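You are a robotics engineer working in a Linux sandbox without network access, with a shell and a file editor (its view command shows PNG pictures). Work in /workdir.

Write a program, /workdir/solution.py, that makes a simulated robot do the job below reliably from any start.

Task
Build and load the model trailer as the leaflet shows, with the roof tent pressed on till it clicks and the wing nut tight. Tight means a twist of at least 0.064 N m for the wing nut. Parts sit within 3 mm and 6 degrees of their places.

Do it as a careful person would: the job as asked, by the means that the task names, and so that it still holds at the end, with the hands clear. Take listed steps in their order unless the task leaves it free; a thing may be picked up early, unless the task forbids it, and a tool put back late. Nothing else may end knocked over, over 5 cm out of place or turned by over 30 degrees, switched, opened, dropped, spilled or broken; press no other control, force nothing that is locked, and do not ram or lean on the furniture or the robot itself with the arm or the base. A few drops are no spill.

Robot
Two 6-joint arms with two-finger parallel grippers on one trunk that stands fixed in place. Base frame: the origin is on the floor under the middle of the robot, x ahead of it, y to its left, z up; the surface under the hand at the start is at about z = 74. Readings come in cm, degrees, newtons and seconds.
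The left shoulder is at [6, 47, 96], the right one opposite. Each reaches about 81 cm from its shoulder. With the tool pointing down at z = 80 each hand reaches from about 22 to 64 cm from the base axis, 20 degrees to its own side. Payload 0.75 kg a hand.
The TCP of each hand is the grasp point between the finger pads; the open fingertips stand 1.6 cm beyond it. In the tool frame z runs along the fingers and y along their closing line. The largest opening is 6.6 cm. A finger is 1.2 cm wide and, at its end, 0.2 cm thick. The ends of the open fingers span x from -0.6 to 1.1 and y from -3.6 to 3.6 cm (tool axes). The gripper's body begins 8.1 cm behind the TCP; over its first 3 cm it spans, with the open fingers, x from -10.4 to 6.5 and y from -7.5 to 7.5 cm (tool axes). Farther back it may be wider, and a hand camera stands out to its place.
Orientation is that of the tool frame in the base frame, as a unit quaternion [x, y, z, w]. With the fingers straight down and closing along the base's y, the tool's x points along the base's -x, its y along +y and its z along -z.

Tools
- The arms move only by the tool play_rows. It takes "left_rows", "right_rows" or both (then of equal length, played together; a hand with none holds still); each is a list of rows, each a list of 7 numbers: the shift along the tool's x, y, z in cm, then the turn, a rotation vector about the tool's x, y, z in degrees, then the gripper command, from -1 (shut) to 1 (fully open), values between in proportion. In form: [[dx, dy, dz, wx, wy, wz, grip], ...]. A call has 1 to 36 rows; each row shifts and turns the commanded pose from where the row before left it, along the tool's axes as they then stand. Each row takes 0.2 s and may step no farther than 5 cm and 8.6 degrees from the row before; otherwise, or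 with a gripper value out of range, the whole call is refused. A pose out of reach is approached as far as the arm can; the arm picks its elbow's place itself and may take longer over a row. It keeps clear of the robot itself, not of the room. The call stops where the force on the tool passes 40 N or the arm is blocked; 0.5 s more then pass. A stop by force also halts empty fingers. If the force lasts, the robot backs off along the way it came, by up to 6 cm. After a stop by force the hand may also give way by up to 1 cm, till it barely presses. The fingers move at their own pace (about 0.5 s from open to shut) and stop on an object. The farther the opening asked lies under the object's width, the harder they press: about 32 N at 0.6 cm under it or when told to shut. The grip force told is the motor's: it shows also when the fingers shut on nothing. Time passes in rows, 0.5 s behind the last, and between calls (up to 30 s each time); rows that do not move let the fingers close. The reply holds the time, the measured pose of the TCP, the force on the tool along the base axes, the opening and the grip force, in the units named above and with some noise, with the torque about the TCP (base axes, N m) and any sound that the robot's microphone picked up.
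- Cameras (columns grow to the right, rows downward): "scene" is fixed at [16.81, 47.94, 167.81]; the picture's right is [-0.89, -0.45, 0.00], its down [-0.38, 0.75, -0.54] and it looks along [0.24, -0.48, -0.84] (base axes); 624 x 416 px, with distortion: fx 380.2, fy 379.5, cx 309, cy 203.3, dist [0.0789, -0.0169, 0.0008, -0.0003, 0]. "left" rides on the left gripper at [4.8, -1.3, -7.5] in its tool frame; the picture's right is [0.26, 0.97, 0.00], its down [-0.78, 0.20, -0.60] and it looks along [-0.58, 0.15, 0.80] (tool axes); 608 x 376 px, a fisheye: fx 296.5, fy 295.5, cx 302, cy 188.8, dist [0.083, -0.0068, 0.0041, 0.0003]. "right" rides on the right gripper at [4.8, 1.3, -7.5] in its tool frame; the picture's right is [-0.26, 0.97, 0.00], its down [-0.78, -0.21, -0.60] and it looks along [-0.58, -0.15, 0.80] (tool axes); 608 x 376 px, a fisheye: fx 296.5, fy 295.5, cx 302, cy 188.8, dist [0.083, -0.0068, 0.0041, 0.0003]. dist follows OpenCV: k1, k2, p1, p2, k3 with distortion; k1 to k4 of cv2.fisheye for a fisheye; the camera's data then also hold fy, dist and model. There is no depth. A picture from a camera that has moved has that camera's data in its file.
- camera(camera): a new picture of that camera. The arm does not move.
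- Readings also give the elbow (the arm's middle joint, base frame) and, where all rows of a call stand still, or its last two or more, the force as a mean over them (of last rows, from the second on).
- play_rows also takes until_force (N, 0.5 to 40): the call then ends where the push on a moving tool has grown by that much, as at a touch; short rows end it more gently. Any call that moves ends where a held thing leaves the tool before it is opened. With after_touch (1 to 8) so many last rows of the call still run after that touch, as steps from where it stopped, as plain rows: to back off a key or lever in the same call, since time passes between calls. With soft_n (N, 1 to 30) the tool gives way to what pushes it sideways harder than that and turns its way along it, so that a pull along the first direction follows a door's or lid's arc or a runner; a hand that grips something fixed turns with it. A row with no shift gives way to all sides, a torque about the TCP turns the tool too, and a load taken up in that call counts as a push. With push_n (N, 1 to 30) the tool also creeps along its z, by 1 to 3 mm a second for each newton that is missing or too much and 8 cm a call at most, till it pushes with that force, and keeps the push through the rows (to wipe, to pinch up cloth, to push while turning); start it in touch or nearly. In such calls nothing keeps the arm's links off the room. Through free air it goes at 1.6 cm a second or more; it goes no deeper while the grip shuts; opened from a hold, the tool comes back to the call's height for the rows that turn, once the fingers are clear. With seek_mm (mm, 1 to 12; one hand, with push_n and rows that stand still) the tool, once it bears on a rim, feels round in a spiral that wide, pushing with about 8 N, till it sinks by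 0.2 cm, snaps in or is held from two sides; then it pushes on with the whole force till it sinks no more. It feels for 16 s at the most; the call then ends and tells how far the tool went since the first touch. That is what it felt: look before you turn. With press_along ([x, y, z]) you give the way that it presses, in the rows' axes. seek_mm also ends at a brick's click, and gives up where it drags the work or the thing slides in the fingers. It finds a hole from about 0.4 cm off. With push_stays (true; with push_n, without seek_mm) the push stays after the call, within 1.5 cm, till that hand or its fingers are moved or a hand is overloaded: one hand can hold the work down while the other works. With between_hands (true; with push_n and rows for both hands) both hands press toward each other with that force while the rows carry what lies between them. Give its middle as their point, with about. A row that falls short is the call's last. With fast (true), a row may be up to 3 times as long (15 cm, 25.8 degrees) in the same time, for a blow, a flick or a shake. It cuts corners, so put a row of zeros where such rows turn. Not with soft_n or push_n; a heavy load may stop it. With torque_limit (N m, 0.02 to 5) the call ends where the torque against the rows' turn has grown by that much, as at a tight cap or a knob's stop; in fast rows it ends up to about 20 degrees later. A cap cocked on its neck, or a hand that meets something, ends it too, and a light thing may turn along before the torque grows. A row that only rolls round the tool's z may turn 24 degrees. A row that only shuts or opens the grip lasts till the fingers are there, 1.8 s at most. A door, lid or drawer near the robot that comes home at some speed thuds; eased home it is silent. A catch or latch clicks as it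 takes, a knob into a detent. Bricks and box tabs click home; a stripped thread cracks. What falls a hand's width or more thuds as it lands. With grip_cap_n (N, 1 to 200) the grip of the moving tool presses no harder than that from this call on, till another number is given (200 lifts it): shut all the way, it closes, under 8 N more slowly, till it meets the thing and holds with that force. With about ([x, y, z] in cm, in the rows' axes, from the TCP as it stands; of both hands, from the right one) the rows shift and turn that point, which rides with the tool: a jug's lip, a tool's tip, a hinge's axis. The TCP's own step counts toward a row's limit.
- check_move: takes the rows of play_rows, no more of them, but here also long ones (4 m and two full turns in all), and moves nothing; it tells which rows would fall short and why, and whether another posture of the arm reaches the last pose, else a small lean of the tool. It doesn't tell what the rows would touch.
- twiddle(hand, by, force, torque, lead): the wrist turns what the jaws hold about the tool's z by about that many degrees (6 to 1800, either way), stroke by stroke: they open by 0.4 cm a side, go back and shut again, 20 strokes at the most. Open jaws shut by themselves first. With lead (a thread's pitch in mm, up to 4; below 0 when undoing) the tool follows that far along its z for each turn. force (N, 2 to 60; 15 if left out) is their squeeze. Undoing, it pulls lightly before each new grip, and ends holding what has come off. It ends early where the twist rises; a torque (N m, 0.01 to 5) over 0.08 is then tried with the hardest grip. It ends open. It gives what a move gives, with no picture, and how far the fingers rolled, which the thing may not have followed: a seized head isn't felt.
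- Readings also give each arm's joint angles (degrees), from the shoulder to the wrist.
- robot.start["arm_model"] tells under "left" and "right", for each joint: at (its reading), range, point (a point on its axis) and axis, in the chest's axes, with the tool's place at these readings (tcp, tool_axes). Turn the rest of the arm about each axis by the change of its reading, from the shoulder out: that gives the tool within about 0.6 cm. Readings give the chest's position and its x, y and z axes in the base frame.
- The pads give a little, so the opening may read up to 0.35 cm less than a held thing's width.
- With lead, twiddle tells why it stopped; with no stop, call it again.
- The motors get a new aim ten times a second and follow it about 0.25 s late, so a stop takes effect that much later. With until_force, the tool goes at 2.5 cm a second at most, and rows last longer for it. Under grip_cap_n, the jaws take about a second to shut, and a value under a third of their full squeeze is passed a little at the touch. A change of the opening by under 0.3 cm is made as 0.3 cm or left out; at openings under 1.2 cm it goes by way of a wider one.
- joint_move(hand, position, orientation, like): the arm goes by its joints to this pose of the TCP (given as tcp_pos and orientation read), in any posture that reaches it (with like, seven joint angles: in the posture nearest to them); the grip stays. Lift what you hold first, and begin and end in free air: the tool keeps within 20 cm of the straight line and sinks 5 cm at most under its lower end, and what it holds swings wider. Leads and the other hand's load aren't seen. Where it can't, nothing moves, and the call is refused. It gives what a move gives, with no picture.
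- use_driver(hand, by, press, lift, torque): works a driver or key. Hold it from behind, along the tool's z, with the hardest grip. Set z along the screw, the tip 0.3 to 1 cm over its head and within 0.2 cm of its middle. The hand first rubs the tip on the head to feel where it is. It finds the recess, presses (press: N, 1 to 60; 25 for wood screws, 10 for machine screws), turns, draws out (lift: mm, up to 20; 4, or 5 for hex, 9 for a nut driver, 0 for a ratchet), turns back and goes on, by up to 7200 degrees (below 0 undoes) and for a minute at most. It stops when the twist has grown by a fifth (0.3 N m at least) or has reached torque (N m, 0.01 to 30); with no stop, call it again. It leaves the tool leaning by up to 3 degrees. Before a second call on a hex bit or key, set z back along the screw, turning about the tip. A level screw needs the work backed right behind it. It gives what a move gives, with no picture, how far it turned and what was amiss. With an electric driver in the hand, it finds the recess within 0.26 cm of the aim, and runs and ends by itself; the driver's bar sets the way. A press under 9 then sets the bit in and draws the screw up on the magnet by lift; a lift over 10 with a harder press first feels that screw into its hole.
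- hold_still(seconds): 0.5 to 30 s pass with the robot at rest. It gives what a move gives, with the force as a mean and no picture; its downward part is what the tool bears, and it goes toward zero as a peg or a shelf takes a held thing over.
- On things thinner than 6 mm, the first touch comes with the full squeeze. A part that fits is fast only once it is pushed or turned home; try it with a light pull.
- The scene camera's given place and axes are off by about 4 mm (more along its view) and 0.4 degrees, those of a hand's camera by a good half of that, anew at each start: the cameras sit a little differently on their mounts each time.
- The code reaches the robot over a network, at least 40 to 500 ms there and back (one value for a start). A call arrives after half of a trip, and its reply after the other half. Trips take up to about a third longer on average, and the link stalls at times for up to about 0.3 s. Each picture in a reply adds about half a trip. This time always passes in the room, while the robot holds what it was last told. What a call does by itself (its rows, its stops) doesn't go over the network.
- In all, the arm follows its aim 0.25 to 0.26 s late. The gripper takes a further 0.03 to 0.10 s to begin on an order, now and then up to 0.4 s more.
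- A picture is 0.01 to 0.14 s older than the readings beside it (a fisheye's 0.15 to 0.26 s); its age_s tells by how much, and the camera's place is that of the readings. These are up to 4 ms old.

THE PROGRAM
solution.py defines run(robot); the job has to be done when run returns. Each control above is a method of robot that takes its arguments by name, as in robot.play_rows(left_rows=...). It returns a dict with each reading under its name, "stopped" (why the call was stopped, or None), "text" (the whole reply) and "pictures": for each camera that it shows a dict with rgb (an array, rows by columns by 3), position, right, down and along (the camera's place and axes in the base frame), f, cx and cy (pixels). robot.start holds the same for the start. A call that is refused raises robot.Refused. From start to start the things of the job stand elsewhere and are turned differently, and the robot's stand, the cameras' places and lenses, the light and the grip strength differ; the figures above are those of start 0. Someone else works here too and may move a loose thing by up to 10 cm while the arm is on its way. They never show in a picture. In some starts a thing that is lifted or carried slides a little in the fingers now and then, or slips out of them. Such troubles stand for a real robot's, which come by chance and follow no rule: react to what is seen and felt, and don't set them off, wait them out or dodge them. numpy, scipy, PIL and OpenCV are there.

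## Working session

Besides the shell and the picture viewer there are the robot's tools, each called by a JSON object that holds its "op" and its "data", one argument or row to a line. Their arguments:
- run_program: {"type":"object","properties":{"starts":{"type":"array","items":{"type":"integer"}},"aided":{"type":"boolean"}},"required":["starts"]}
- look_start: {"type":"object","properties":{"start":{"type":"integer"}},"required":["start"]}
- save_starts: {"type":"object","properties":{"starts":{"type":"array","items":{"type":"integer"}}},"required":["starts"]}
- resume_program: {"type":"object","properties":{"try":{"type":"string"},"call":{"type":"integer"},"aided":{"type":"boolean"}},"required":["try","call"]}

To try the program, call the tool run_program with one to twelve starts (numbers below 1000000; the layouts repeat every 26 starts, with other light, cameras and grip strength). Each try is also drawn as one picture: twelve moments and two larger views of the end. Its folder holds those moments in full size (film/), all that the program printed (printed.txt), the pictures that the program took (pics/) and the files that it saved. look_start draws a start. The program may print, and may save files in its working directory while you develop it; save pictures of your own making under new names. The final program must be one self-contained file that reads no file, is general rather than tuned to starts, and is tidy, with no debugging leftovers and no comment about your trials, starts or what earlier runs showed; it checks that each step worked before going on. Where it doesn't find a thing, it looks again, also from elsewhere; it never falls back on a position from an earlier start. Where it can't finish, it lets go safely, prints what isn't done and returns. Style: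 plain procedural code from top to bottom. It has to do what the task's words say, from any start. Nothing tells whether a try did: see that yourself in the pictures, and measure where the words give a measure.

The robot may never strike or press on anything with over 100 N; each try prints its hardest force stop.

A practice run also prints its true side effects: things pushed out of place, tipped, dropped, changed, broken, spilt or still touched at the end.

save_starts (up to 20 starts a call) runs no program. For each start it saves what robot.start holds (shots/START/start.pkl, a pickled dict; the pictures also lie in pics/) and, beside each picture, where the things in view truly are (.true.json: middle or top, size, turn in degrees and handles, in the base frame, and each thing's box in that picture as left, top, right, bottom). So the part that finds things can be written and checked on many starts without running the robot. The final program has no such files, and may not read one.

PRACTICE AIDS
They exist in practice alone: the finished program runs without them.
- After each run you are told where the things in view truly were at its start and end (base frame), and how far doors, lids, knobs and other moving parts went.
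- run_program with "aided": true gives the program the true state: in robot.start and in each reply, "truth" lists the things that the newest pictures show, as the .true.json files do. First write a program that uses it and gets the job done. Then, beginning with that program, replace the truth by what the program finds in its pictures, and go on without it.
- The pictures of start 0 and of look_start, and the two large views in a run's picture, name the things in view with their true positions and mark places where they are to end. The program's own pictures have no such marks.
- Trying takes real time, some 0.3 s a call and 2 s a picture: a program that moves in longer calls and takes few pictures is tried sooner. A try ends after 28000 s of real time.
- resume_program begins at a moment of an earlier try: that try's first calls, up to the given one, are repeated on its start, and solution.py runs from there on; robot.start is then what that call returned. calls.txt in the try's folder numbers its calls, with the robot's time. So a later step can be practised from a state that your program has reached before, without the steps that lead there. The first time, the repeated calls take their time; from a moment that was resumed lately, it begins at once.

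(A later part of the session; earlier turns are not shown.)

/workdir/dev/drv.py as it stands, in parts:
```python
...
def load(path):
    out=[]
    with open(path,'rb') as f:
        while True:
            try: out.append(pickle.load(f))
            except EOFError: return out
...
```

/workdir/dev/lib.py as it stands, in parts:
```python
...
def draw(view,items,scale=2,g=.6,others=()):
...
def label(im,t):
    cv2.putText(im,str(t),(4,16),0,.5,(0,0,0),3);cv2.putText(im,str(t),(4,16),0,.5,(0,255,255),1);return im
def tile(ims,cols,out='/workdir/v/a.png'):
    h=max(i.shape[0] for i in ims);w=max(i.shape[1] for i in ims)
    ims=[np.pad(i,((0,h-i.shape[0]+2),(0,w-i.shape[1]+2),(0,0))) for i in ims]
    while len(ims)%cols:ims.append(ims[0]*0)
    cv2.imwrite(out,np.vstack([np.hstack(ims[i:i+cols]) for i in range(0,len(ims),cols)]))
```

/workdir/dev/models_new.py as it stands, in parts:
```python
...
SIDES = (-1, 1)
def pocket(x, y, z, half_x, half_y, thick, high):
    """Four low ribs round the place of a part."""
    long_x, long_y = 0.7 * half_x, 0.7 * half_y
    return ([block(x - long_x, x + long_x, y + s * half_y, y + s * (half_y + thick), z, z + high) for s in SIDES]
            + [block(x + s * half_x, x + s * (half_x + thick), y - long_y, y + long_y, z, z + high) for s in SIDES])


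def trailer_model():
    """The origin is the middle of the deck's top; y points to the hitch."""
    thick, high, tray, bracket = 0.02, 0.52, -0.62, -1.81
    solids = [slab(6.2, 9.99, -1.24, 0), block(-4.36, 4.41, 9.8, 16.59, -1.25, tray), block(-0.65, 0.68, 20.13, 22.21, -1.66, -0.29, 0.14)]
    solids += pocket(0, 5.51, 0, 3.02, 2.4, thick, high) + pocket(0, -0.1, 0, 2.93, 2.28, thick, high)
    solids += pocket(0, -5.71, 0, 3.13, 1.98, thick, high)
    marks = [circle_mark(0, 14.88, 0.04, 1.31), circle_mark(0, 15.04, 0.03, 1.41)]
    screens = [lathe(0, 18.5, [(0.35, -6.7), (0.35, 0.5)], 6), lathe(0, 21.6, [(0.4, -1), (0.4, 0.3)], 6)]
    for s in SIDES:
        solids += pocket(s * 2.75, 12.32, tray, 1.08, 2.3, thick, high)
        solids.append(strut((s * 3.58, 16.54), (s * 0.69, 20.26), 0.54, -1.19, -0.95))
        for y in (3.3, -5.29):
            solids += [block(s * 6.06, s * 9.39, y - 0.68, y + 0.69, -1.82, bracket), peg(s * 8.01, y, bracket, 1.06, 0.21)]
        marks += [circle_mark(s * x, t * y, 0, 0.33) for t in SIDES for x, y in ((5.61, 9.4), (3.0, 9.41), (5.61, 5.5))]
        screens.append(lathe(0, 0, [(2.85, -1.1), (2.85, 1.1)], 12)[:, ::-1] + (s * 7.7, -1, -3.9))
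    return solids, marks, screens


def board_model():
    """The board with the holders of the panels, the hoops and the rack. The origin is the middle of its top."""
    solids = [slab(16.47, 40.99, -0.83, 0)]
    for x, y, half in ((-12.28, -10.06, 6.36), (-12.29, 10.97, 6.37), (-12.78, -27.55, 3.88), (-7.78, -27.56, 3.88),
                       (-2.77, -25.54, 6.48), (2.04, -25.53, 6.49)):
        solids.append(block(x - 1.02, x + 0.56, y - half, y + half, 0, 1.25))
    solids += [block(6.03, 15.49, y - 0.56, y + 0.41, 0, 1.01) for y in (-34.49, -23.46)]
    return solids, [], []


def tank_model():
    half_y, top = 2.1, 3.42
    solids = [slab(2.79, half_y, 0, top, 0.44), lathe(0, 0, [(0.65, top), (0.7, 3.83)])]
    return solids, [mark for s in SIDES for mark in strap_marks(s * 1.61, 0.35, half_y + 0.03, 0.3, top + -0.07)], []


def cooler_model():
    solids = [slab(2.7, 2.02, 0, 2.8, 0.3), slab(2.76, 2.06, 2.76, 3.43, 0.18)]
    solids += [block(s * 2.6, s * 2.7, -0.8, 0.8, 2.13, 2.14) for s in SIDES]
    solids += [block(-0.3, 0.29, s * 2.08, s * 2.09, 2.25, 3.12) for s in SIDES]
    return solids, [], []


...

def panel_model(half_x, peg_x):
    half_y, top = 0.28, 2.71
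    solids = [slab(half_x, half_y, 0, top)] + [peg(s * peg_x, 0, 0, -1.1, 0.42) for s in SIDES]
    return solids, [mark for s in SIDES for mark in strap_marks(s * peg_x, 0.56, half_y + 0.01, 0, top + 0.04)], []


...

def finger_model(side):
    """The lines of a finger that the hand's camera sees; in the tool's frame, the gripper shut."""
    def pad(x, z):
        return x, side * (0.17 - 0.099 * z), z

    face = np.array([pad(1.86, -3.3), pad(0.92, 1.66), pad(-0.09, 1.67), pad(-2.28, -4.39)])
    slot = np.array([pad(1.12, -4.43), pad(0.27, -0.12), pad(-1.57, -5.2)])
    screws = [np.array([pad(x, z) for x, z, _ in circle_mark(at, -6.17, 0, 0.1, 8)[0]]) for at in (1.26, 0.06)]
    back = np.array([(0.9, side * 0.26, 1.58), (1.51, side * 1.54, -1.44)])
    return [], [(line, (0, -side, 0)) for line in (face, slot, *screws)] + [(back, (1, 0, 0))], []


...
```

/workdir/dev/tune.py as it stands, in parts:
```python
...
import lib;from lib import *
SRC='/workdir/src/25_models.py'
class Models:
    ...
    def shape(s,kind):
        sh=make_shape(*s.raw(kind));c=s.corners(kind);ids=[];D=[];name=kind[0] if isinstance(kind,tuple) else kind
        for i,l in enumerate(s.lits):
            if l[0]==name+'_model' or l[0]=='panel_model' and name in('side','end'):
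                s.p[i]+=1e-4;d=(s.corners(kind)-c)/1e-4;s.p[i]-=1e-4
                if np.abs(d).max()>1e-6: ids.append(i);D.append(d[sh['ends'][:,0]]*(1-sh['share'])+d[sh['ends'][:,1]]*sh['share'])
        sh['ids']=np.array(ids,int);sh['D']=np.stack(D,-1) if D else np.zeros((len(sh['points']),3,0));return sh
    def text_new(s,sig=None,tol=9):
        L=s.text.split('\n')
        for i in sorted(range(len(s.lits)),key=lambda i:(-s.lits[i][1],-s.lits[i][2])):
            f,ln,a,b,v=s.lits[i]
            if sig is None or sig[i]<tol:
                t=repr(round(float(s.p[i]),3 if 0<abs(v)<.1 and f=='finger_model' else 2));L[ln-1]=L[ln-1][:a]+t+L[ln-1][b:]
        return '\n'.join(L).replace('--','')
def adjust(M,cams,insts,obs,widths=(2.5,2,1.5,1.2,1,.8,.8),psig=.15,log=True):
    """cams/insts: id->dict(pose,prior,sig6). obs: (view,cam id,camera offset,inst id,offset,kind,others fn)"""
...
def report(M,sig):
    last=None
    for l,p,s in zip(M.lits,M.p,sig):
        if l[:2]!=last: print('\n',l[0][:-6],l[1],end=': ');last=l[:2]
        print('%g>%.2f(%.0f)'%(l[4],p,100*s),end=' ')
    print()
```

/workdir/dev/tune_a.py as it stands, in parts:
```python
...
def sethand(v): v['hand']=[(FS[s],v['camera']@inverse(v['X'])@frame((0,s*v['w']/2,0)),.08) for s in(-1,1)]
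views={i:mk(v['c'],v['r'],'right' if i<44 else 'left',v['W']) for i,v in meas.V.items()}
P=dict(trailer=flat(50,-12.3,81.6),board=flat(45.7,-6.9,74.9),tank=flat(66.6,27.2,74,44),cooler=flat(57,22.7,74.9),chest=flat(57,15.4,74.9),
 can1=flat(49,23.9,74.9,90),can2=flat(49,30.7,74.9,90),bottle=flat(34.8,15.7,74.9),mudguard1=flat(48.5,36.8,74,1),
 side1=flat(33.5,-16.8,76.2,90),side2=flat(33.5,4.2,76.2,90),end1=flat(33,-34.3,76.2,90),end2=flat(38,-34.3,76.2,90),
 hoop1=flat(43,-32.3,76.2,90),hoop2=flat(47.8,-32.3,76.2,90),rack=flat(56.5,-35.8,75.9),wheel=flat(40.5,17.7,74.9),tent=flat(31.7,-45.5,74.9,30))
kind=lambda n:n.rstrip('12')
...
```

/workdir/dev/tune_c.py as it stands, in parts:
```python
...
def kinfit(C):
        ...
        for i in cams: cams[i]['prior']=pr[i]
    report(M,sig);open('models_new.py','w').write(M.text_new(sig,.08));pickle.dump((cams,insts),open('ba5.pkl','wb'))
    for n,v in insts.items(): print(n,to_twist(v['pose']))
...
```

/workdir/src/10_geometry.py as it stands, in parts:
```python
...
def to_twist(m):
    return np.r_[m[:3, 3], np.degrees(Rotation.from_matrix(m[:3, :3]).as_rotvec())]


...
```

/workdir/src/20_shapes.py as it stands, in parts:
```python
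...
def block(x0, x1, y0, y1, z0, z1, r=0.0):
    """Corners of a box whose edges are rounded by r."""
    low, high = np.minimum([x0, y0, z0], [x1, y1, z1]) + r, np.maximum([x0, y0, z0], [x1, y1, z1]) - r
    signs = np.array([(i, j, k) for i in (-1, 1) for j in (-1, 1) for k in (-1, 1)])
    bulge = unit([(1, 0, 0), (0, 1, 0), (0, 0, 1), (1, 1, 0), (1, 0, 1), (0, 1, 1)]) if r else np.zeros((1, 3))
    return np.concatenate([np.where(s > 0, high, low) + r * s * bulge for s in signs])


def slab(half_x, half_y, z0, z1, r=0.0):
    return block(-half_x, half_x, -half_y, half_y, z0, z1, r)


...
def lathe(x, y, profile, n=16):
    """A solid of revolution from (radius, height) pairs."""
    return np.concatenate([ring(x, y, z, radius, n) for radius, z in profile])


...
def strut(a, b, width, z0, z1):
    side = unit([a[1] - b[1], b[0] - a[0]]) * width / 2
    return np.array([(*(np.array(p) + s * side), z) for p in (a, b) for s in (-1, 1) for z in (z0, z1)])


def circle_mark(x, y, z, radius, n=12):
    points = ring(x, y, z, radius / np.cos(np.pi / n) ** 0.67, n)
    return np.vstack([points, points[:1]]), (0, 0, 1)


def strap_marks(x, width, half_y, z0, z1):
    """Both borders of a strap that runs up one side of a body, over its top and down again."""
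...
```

View /workdir/v/a.png

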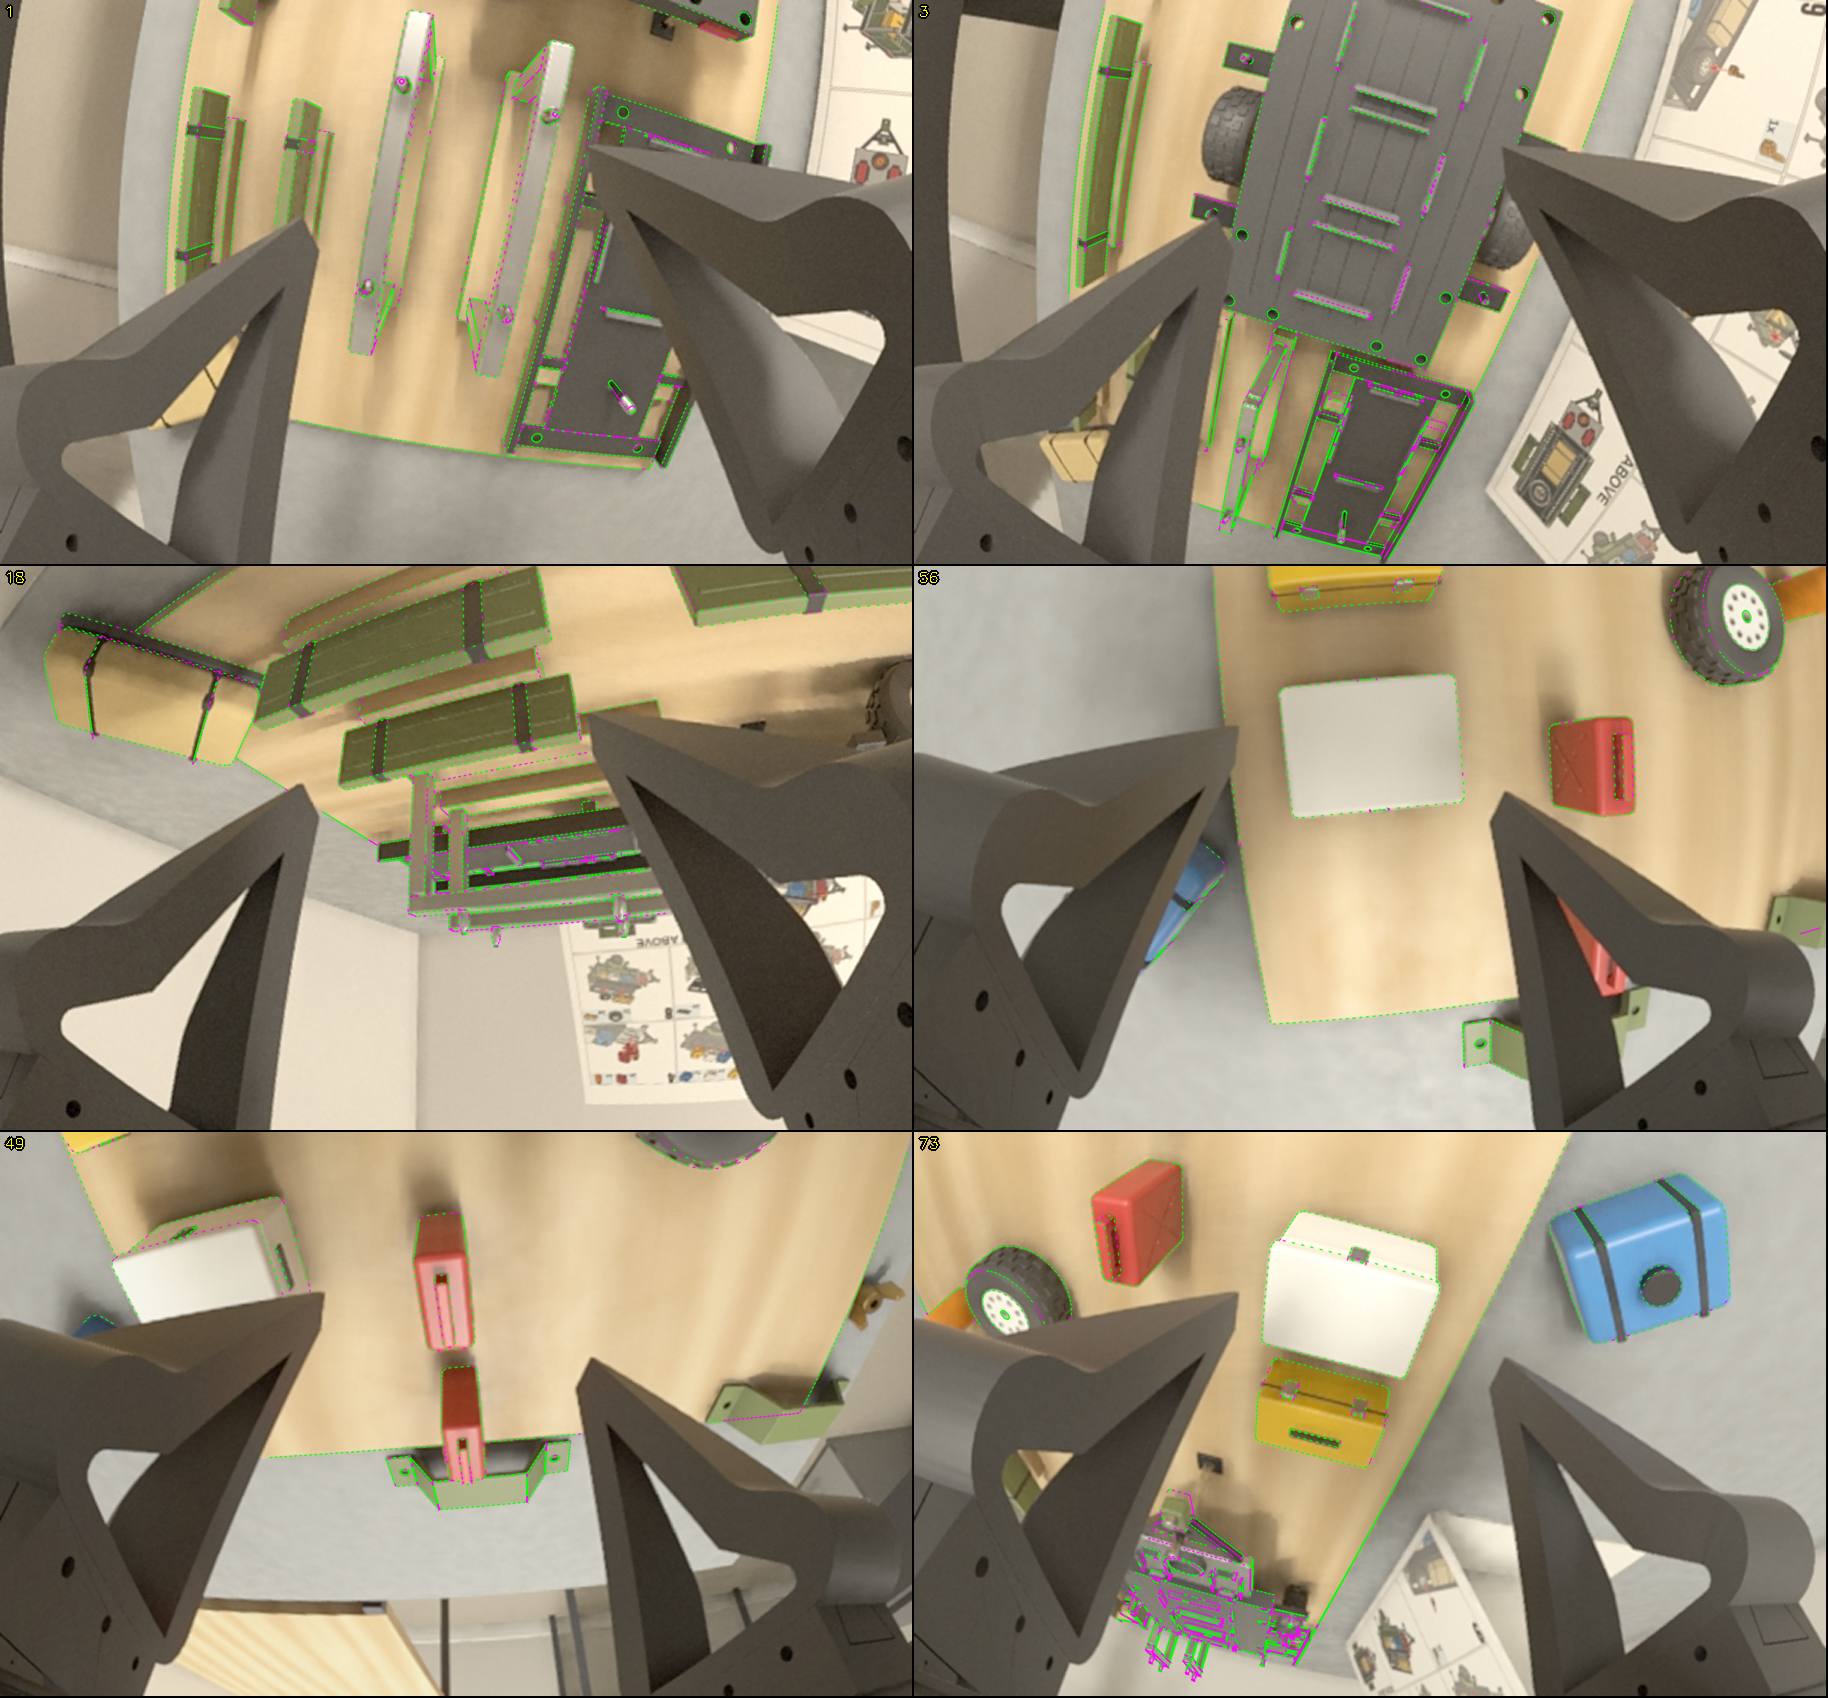

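```bash
cd /workdir; python3 - <<'E'
s=open('src/25_models.py').read()
a=s.index('def trailer_model');b=s.index('def finger_model')
new='''def trailer_model():
    """The origin is the middle of the deck's top; y points to the hitch."""
    thick, high, tray, bracket, tray_x, hitch_x, bracket_y = 0.25, 0.5, -0.6, -1.8, 4.4, 0.68, 0.7
    solids = [slab(6.2, 10.0, -1.2, 0), block(-tray_x, tray_x, 10, 16.6, -0.9, tray),
              block(-hitch_x, hitch_x, 20.1, 22.25, -1.6, -0.3, 0.14)]
    solids += pocket(0, 5.5, 0, 2.92, 2.26, thick, high) + pocket(0, -0.1, 0, 2.82, 2.15, thick, high)
    solids += pocket(0, -5.7, 0, 3.02, 1.85, thick, high)
    cup_y, cup_z = 14.95, -0.05
    marks = [circle_mark(0, cup_y, cup_z, 1.25), circle_mark(0, cup_y, cup_z, 1.5)]
    screens = [lathe(0, 18.6, [(0.35, -6.2), (0.35, 0.9)], 6), lathe(0, 21.7, [(0.4, -0.5), (0.4, 0.7)], 6)]
    for s in SIDES:
        solids += pocket(s * 2.75, 12.5, tray, 0.95, 1.85, thick, high)
        solids.append(strut((s * 3.4, 16.6), (s * 0.5, 20.2), 0.7, -1.6, -0.9))
        for y in (3.3, -5.3):
            solids += [block(s * 6, s * 9.4, y - bracket_y, y + bracket_y, -2.1, bracket), peg(s * 8.0, y, bracket, 1.05, 0.25)]
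        marks += [circle_mark(s * x, t * y, 0, 0.33) for t in SIDES for x, y in ((5.6, 9.4), (3.0, 9.4), (5.6, 5.5))]
        screens.append(lathe(0, 0, [(2.85, -1.1), (2.85, 1.1)], 12)[:, ::-1] + (s * 7.9, -1, -3.4))
    return solids, marks, screens


def board_model():
    """The board with the holders of the panels, the hoops and the rack. The origin is the middle of its top."""
    solids, wide = [slab(16.5, 41.0, -0.85, 0)], 0.8
    for x, y, half in ((-12.5, -10.05, 6.37), (-12.5, 10.97, 6.37), (-13.0, -27.55, 3.88), (-8.0, -27.55, 3.88),
                       (-3.0, -25.53, 6.49), (1.8, -25.53, 6.49)):
        solids.append(block(x - wide, x + wide, y - half, y + half, 0, 1.25))
    solids += [block(6.0, 15.0, y - 0.5, y + 0.5, 0, 1.0) for y in (-34.55, -23.53)]
    return solids, [], []


def tank_model():
    half_y, top, cap = 2.1, 3.45, 0.68
    solids = [slab(2.8, half_y, 0, top, 0.44), lathe(0, 0, [(cap, top), (cap, 3.87)])]
    return solids, [mark for s in SIDES for mark in strap_marks(s * 1.6, 0.35, half_y + 0.03, 0.3, top + 0.02)], []


def cooler_model():
    grip, latch = 0.85, 0.3
    solids = [slab(2.7, 2.0, 0, 2.85, 0.25), slab(2.75, 2.05, 2.78, 3.42, 0.16)]
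    solids += [block(s * 2.6, s * 2.76, -grip, grip, 2.0, 2.3) for s in SIDES]
    solids += [block(-latch, latch, s * 1.9, s * 2.1, 2.4, 3.1) for s in SIDES]
    return solids, [], []


def chest_model():
    solids = [slab(2.9, 1.7, 0, 2.78, 0.22), slab(1.2, 0.2, 2.75, 3.05)]
    solids += [block(t * 1.31, t * 1.89, s * 1.6, s * 1.76, 1.5, 2.4) for s in SIDES for t in SIDES]
    return solids, [], []


def can_model():
    return [slab(1.68, 0.79, 0, 3.9, 0.22), slab(1.07, 0.18, 4.15, 4.47)], [], []


def bottle_model():
    radius, collar, top = 1.08, 0.7, 4.38
    body = lathe(0, 0, [(0.92, 0), (radius, 0.15), (radius, 2.95), (0.97, 3.3), (0.6, 3.65)], 24)
    return [body, lathe(0, 0, [(collar, 3.65), (collar, top)])], [circle_mark(0, 0, top, 0.48)], []


def mudguard_model():
    half_y, thick, foot, crown, top = 1.3, 0.2, 3.75, 2.5, 2.15
    solids, marks = [slab(crown, half_y, top - thick, top)], []
    for s in SIDES:
        solids.append(block(s * foot, s * 5.12, -half_y, half_y, 0, thick))
        slope = ((foot, thick), (foot, 0), (foot - thick, 0), (crown, top), (crown - thick, top - thick))
        solids.append(np.array([(s * x, t * half_y, z) for x, z in slope for t in SIDES]))
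        marks.append(circle_mark(s * 4.3, 0, thick, 0.3))
    return solids, marks, []


def panel_model(half_x, peg_x):
    half_y, top = 0.28, 2.75
    solids = [slab(half_x, half_y, 0, top)] + [peg(s * peg_x, 0, 0, -1.1, 0.27) for s in SIDES]
    return solids, [mark for s in SIDES for mark in strap_marks(s * peg_x, 0.56, half_y + 0.01, 0, top + 0.02)], []


def side_model():
    return panel_model(8.77, 5.5)


def end_model():
    return panel_model(4.97, 3.0)


def hoop_model():
    leg, half, under, top = 5.6, 0.43, 6.5, 7.33
    solids = [slab(leg + half, half, under, top)]
    for s in SIDES:
        solids += [block(s * (leg - half), s * (leg + half), -half, half, 0, under),
                   peg(s * leg, 0, 0, -1.1, 0.27), peg(s * 3.4, 0, top, 1.0, 0.25)]
    return solids, [], []


def rack_model():
    """The stud stands at -y, the tent's pocket at +y."""
    top, plate, inner, end, bar, stud = 0.35, 3.1, 4.85, 10.1, 8.7, 0.23
    solids = [slab(plate, bar, 0, top), lathe(0, -5.2, [(stud, top), (stud, 3.47)], 10)]
    solids += pocket(0, 3.8, top, 2.75, 4.55, 0.25, 0.5)
    marks = []
    for s in SIDES:
        solids += [block(-inner, inner, s * bar, s * end, 0, top), block(s * inner, s * 5.3, -end, end, 0, 1.4)]
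        solids += [block(s * plate, s * inner, t * 4.25, t * 4.8, 0, top) for t in SIDES]
        marks += [circle_mark(s * 3.4, t * 9.4, top, 0.31) for t in SIDES]
    return solids, marks, []


def tent_model():
    half_y, top, base = 2.58, 2.4, 0.5
    solids = [slab(4.35, 2.55, 0, base), slab(4.35, half_y, base, top, 0.48)]
    return solids, [mark for s in SIDES for mark in strap_marks(s * 2.45, 0.22, half_y + 0.02, 0.6, top + 0.02)], []


def wheel_model():
    radius, side, top, shoulder = 2.82, 2.55, 2.3, 0.35
    tyre = lathe(0, 0, [(side, 0), (radius, shoulder), (radius, top - shoulder), (side, top)], 32)
    marks = [circle_mark(0, 0, top, 1.46, 24), circle_mark(0, 0, top, 0.28)]
    return [tyre], marks + [(points * (1, 1, 0), (0, 0, -1)) for points, _ in marks], []


def nut_model():
    radius, top, tip, half, ear = 0.65, 0.9, 1.5, 0.17, 1.65
    wing = ((0.6, 0.15), (tip, 0.7), (tip, ear), (1.1, ear), (0.6, top))
    solids = [lathe(0, 0, [(radius, 0), (radius, top)])]
    solids += [np.array([(s * x, t * half, z) for x, z in wing for t in SIDES]) for s in SIDES]
    return solids, [circle_mark(0, 0, top, 0.25)], []


'''
open('src/25_models.py','w').write(s[:a]+new+s[b:])
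E
cd dev; cat > tune_d.py <<'E'
from tune_c import *
cams,insts=pickle.load(open('ba5.pkl','rb'))
insts['trailer']['prior']=insts['trailer']['pose'].copy();insts['mudguard1']['pose'][2,3]=74.0
def others(view,S,me):
    sethand(view);return [(S[kind(n)],v['pose'],-.02) for n,v in insts.items() if n!=me]
obs=[(v,i,np.eye(4),n,np.eye(4),kind(n),others) for i,v in views.items() for n in P if np.linalg.norm(P[n][:3,3]-cams[i]['pose'][:3,3])<(24 if n!='board' else 99)]
M=Models([k+'_model' for k in {kind(n) for n in P}]+['panel_model'])
for ws in((1,.9),(.8,.7,.7),(.6,.6,.6)):
    sig=adjust(M,cams,insts,obs,ws,psig=.06,log=ws[0]==.6);pr,offs=kinfit({i:c['pose'] for i,c in cams.items()})
    for i in cams: cams[i]['prior']=pr[i]
report(M,sig);open('models_new.py','w').write(M.text_new(sig,.04));pickle.dump((cams,insts),open('ba5b.pkl','wb'))
print(to_twist(insts['trailer']['pose']),to_twist(insts['board']['pose']),to_twist(insts['rack']['pose']))
S={k:M.shape(k) for k in {kind(n) for n in P}}
def zz(i,x,y):
    im=draw(views[i],[(S[kind(n)],p['pose']) for n,p in insts.items()],4,.5,others=others(views[i],S,0));return label(im[y*4:y*4+560,x*4:x*4+900],i)
tile([zz(25,60,0),zz(24,220,0),zz(9,120,0),zz(5,230,100),zz(35,100,0),zz(37,130,0)],2)
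E
time python3 tune_d.py
```

```text
left [-1.22 -0.15 -0.24  3.12  1.18  3.17  0.02  0.09  0.05 -0.02 -0.01 -0.01] res [0.06 0.06 0.05 0.04 0.08 0.08]
right [ 0.17  0.43 -0.7  -1.62  1.98 -0.19  0.07 -0.    0.05 -0.15 -0.06 -0.04] res [0.12 0.08 0.11 0.11 0.1  0.1 ]
left [-1.21 -0.13 -0.25  3.13  1.19  3.17  0.02  0.09  0.05 -0.02 -0.02 -0.01] res [0.05 0.07 0.05 0.06 0.09 0.1 ]
right [ 0.17  0.46 -0.71 -1.63  1.98 -0.18  0.07 -0.    0.05 -0.17 -0.06 -0.04] res [0.12 0.08 0.12 0.11 0.1  0.1 ]
0.6 trailer 0.67/0.52 board 0.86/0.34 side 0.85/0.42 end 0.83/0.43 hoop 0.78/0.51 rack 0.75/0.49 tent 0.86/0.35 bottle 0.85/0.43 wheel 0.83/0.38 cooler 0.88/0.30 chest 0.90/0.40 can 0.86/0.41 mudguard 0.89/0.23 tank 0.86/0.37
0.6 trailer 0.67/0.52 board 0.86/0.33 side 0.86/0.42 end 0.83/0.43 hoop 0.78/0.50 rack 0.76/0.48 tent 0.86/0.35 bottle 0.85/0.43 wheel 0.84/0.37 cooler 0.88/0.29 chest 0.90/0.40 can 0.85/0.40 mudguard 0.89/0.23 tank 0.86/0.37
0.6 trailer 0.68/0.52 board 0.86/0.34 side 0.86/0.42 end 0.83/0.43 hoop 0.78/0.50 rack 0.75/0.48 tent 0.86/0.35 bottle 0.86/0.43 wheel 0.84/0.37 cooler 0.88/0.29 chest 0.90/0.40 can 0.85/0.40 mudguard 0.89/0.23 tank 0.87/0.37
left [-1.21 -0.1  -0.26  3.14  1.19  3.17  0.02  0.1   0.05 -0.03 -0.02 -0.02] res [0.05 0.07 0.06 0.07 0.09 0.1 ]
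right [ 0.16  0.48 -0.72 -1.63  1.98 -0.17  0.08 -0.    0.05 -0.18 -0.07 -0.04] res [0.12 0.09 0.12 0.12 0.11 0.11]

 trailer 17: 0.25>0.24(0) 0.5>0.51(0) 0.6>0.61(0) 1.8>1.81(0) 4.4>4.38(0) 0.68>0.69(1) 0.7>0.67(0) 
 trailer 18: 6.2>6.18(0) 10>9.96(0) 1.2>1.25(1) 16.6>16.55(1) 0.9>1.06(2) 
 trailer 19: 20.1>20.09(3) 22.25>22.18(3) 1.6>1.60(4) 0.3>0.27(3) 0.14>0.19(4) 
 trailer 20: 5.5>5.59(0) 2.92>2.93(0) 2.26>2.24(0) 0.1>0.00(0) 2.82>2.82(0) 2.15>2.13(0) 
 trailer 21: 5.7>5.59(0) 3.02>3.03(0) 1.85>1.84(0) 
 trailer 22: 14.95>14.97(1) 0.05>-0.03(1) 
 trailer 23: 1.25>1.19(1) 1.5>1.41(1) 
 trailer 24: 18.6>18.60(6) 0.35>0.35(6) 6.2>6.20(6) 0.35>0.35(6) 0.9>0.90(6) 21.7>21.70(6) 0.4>0.40(6) 0.5>0.50(6) 0.4>0.40(6) 0.7>0.70(6) 
 trailer 26: 2.75>2.70(0) 12.5>12.51(1) 0.95>0.89(0) 1.85>1.93(0) 
 trailer 27: 3.4>3.41(4) 16.6>16.60(5) 0.5>0.66(1) 20.2>20.20(2) 0.7>0.69(1) 1.6>1.33(2) 0.9>0.96(1) 
 trailer 28: 3.3>3.28(0) 5.3>5.29(0) 
 trailer 29: 9.4>9.36(1) 2.1>2.33(1) 8>8.00(1) 1.05>1.06(2) 0.25>0.21(0) 
 trailer 30: 0.33>0.33(0) 5.6>5.59(1) 9.4>9.38(1) 3>2.99(1) 9.4>9.38(1) 5.6>5.59(1) 5.5>5.49(0) 
 trailer 31: 2.85>2.85(6) 1.1>1.10(6) 2.85>2.85(6) 1.1>1.10(6) 7.9>7.90(6) 3.4>3.40(6) 
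 board 37: 16.5>16.45(1) 41>40.98(1) 0.85>0.82(1) 0.8>0.79(0) 
 board 38: 12.5>12.49(1) 10.05>10.04(2) 6.37>6.37(1) 12.5>12.50(1) 10.97>10.98(1) 6.37>6.38(1) 13>12.99(1) 27.55>27.54(1) 3.88>3.88(1) 8>7.99(1) 27.55>27.56(1) 3.88>3.88(1) 
 board 39: 3>2.99(0) 25.53>25.54(1) 6.49>6.48(1) 1.8>1.82(0) 25.53>25.53(1) 6.49>6.49(1) 
 board 40: 1.25>1.24(0) 
 board 41: 6>6.04(1) 15>15.02(2) 0.5>0.49(3) 0.5>0.48(3) 1>0.98(1) 34.55>34.55(3) 23.53>23.53(3) 
 tank 46: 2.1>2.09(2) 3.45>3.46(4) 0.68>0.69(1) 
 tank 47: 2.8>2.81(1) 0.44>0.44(3) 3.87>3.87(3) 
 tank 48: 1.6>1.61(1) 0.35>0.34(2) 0.03>0.01(2) 0.3>0.30(6) 0.02>-0.06(4) 
 cooler 52: 0.85>0.79(1) 0.3>0.29(1) 
 cooler 53: 2.7>2.70(1) 2>2.02(1) 2.85>2.85(6) 0.25>0.32(3) 2.75>2.75(1) 2.05>2.06(1) 2.78>2.75(2) 3.42>3.44(2) 0.16>0.18(2) 
 cooler 54: 2.6>2.60(6) 2.76>2.79(2) 2>1.86(3) 2.3>2.33(3) 
 cooler 55: 1.9>1.90(6) 2.1>2.08(1) 2.4>2.27(3) 3.1>3.13(3) 
 chest 60: 2.9>2.89(1) 1.7>1.70(1) 2.78>2.75(2) 0.22>0.23(2) 1.2>1.20(1) 0.2>0.21(0) 2.75>2.88(2) 3.05>2.92(2) 
 chest 61: 1.31>1.31(2) 1.89>1.90(2) 1.6>1.60(6) 1.76>1.76(1) 1.5>1.41(3) 2.4>2.47(2) 
 can 66: 1.68>1.67(1) 0.79>0.78(0) 3.9>3.90(2) 0.22>0.23(1) 1.07>1.06(1) 0.18>0.20(0) 4.15>4.21(2) 4.47>4.46(1) 
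 bottle 70: 1.08>1.08(0) 0.7>0.70(0) 4.38>4.37(3) 
 bottle 71: 0.92>0.92(6) 0.15>0.12(3) 2.95>2.94(4) 0.97>0.99(2) 3.3>3.30(5) 0.6>0.60(6) 3.65>3.65(6) 
 bottle 72: 3.65>3.69(3) 0.48>0.48(1) 
 mudguard 76: 1.3>1.29(1) 0.2>0.25(1) 3.75>3.79(1) 2.5>2.48(1) 2.15>2.15(2) 
 mudguard 79: 5.12>5.10(2) 
 mudguard 82: 4.3>4.31(2) 0.3>0.26(2) 
 panel 87: 0.28>0.28(0) 2.75>2.70(1) 
 panel 88: 1.1>1.10(6) 0.27>0.42(1) 
 panel 89: 0.56>0.56(1) 0.01>0.00(0) 0.02>0.04(1) 
 side 93: 8.77>8.76(1) 5.5>5.50(1) 
 end 97: 4.97>4.96(1) 3>3.00(0) 
 hoop 101: 5.6>5.60(0) 0.43>0.42(0) 6.5>6.53(1) 7.33>7.31(1) 
 hoop 105: 1.1>1.10(6) 0.27>0.27(6) 3.4>3.39(1) 1>1.03(1) 0.25>0.23(0) 
 rack 111: 0.35>0.28(1) 3.1>3.09(0) 4.85>4.84(0) 10.1>10.09(1) 8.7>8.70(1) 0.23>0.24(0) 
 rack 112: 5.2>5.23(1) 3.47>3.37(2) 
 rack 113: 3.8>3.75(1) 2.75>2.76(0) 4.55>4.64(1) 0.25>0.20(1) 0.5>0.58(1) 
 rack 116: 5.3>5.28(0) 1.4>1.33(1) 
 rack 117: 4.25>4.20(1) 4.8>4.79(1) 
 rack 118: 3.4>3.40(1) 9.4>9.41(1) 0.31>0.30(1) 
 tent 123: 2.58>2.59(1) 2.4>2.37(2) 0.5>0.59(2) 
 tent 124: 4.35>4.32(1) 2.55>2.51(1) 4.35>4.38(1) 0.48>0.47(2) 
 tent 125: 2.45>2.40(0) 0.22>0.22(1) 0.02>0.02(2) 0.6>0.60(6) 0.02>0.02(2) 
 wheel 129: 2.82>2.83(0) 2.55>2.55(2) 2.3>2.19(2) 0.35>0.31(1) 
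 wheel 131: 1.46>1.46(0) 0.28>0.26(1) 
[ 50.33 -12.39  81.08   0.04  -0.18  -0.08] [45.86 -6.85 74.86  0.03 -0.04 -0.08] [ 56.36 -35.91  75.93   0.03  -0.07  -0.04]
real	0m49.284s
user	1m7.158s
sys	0m2.121s
```

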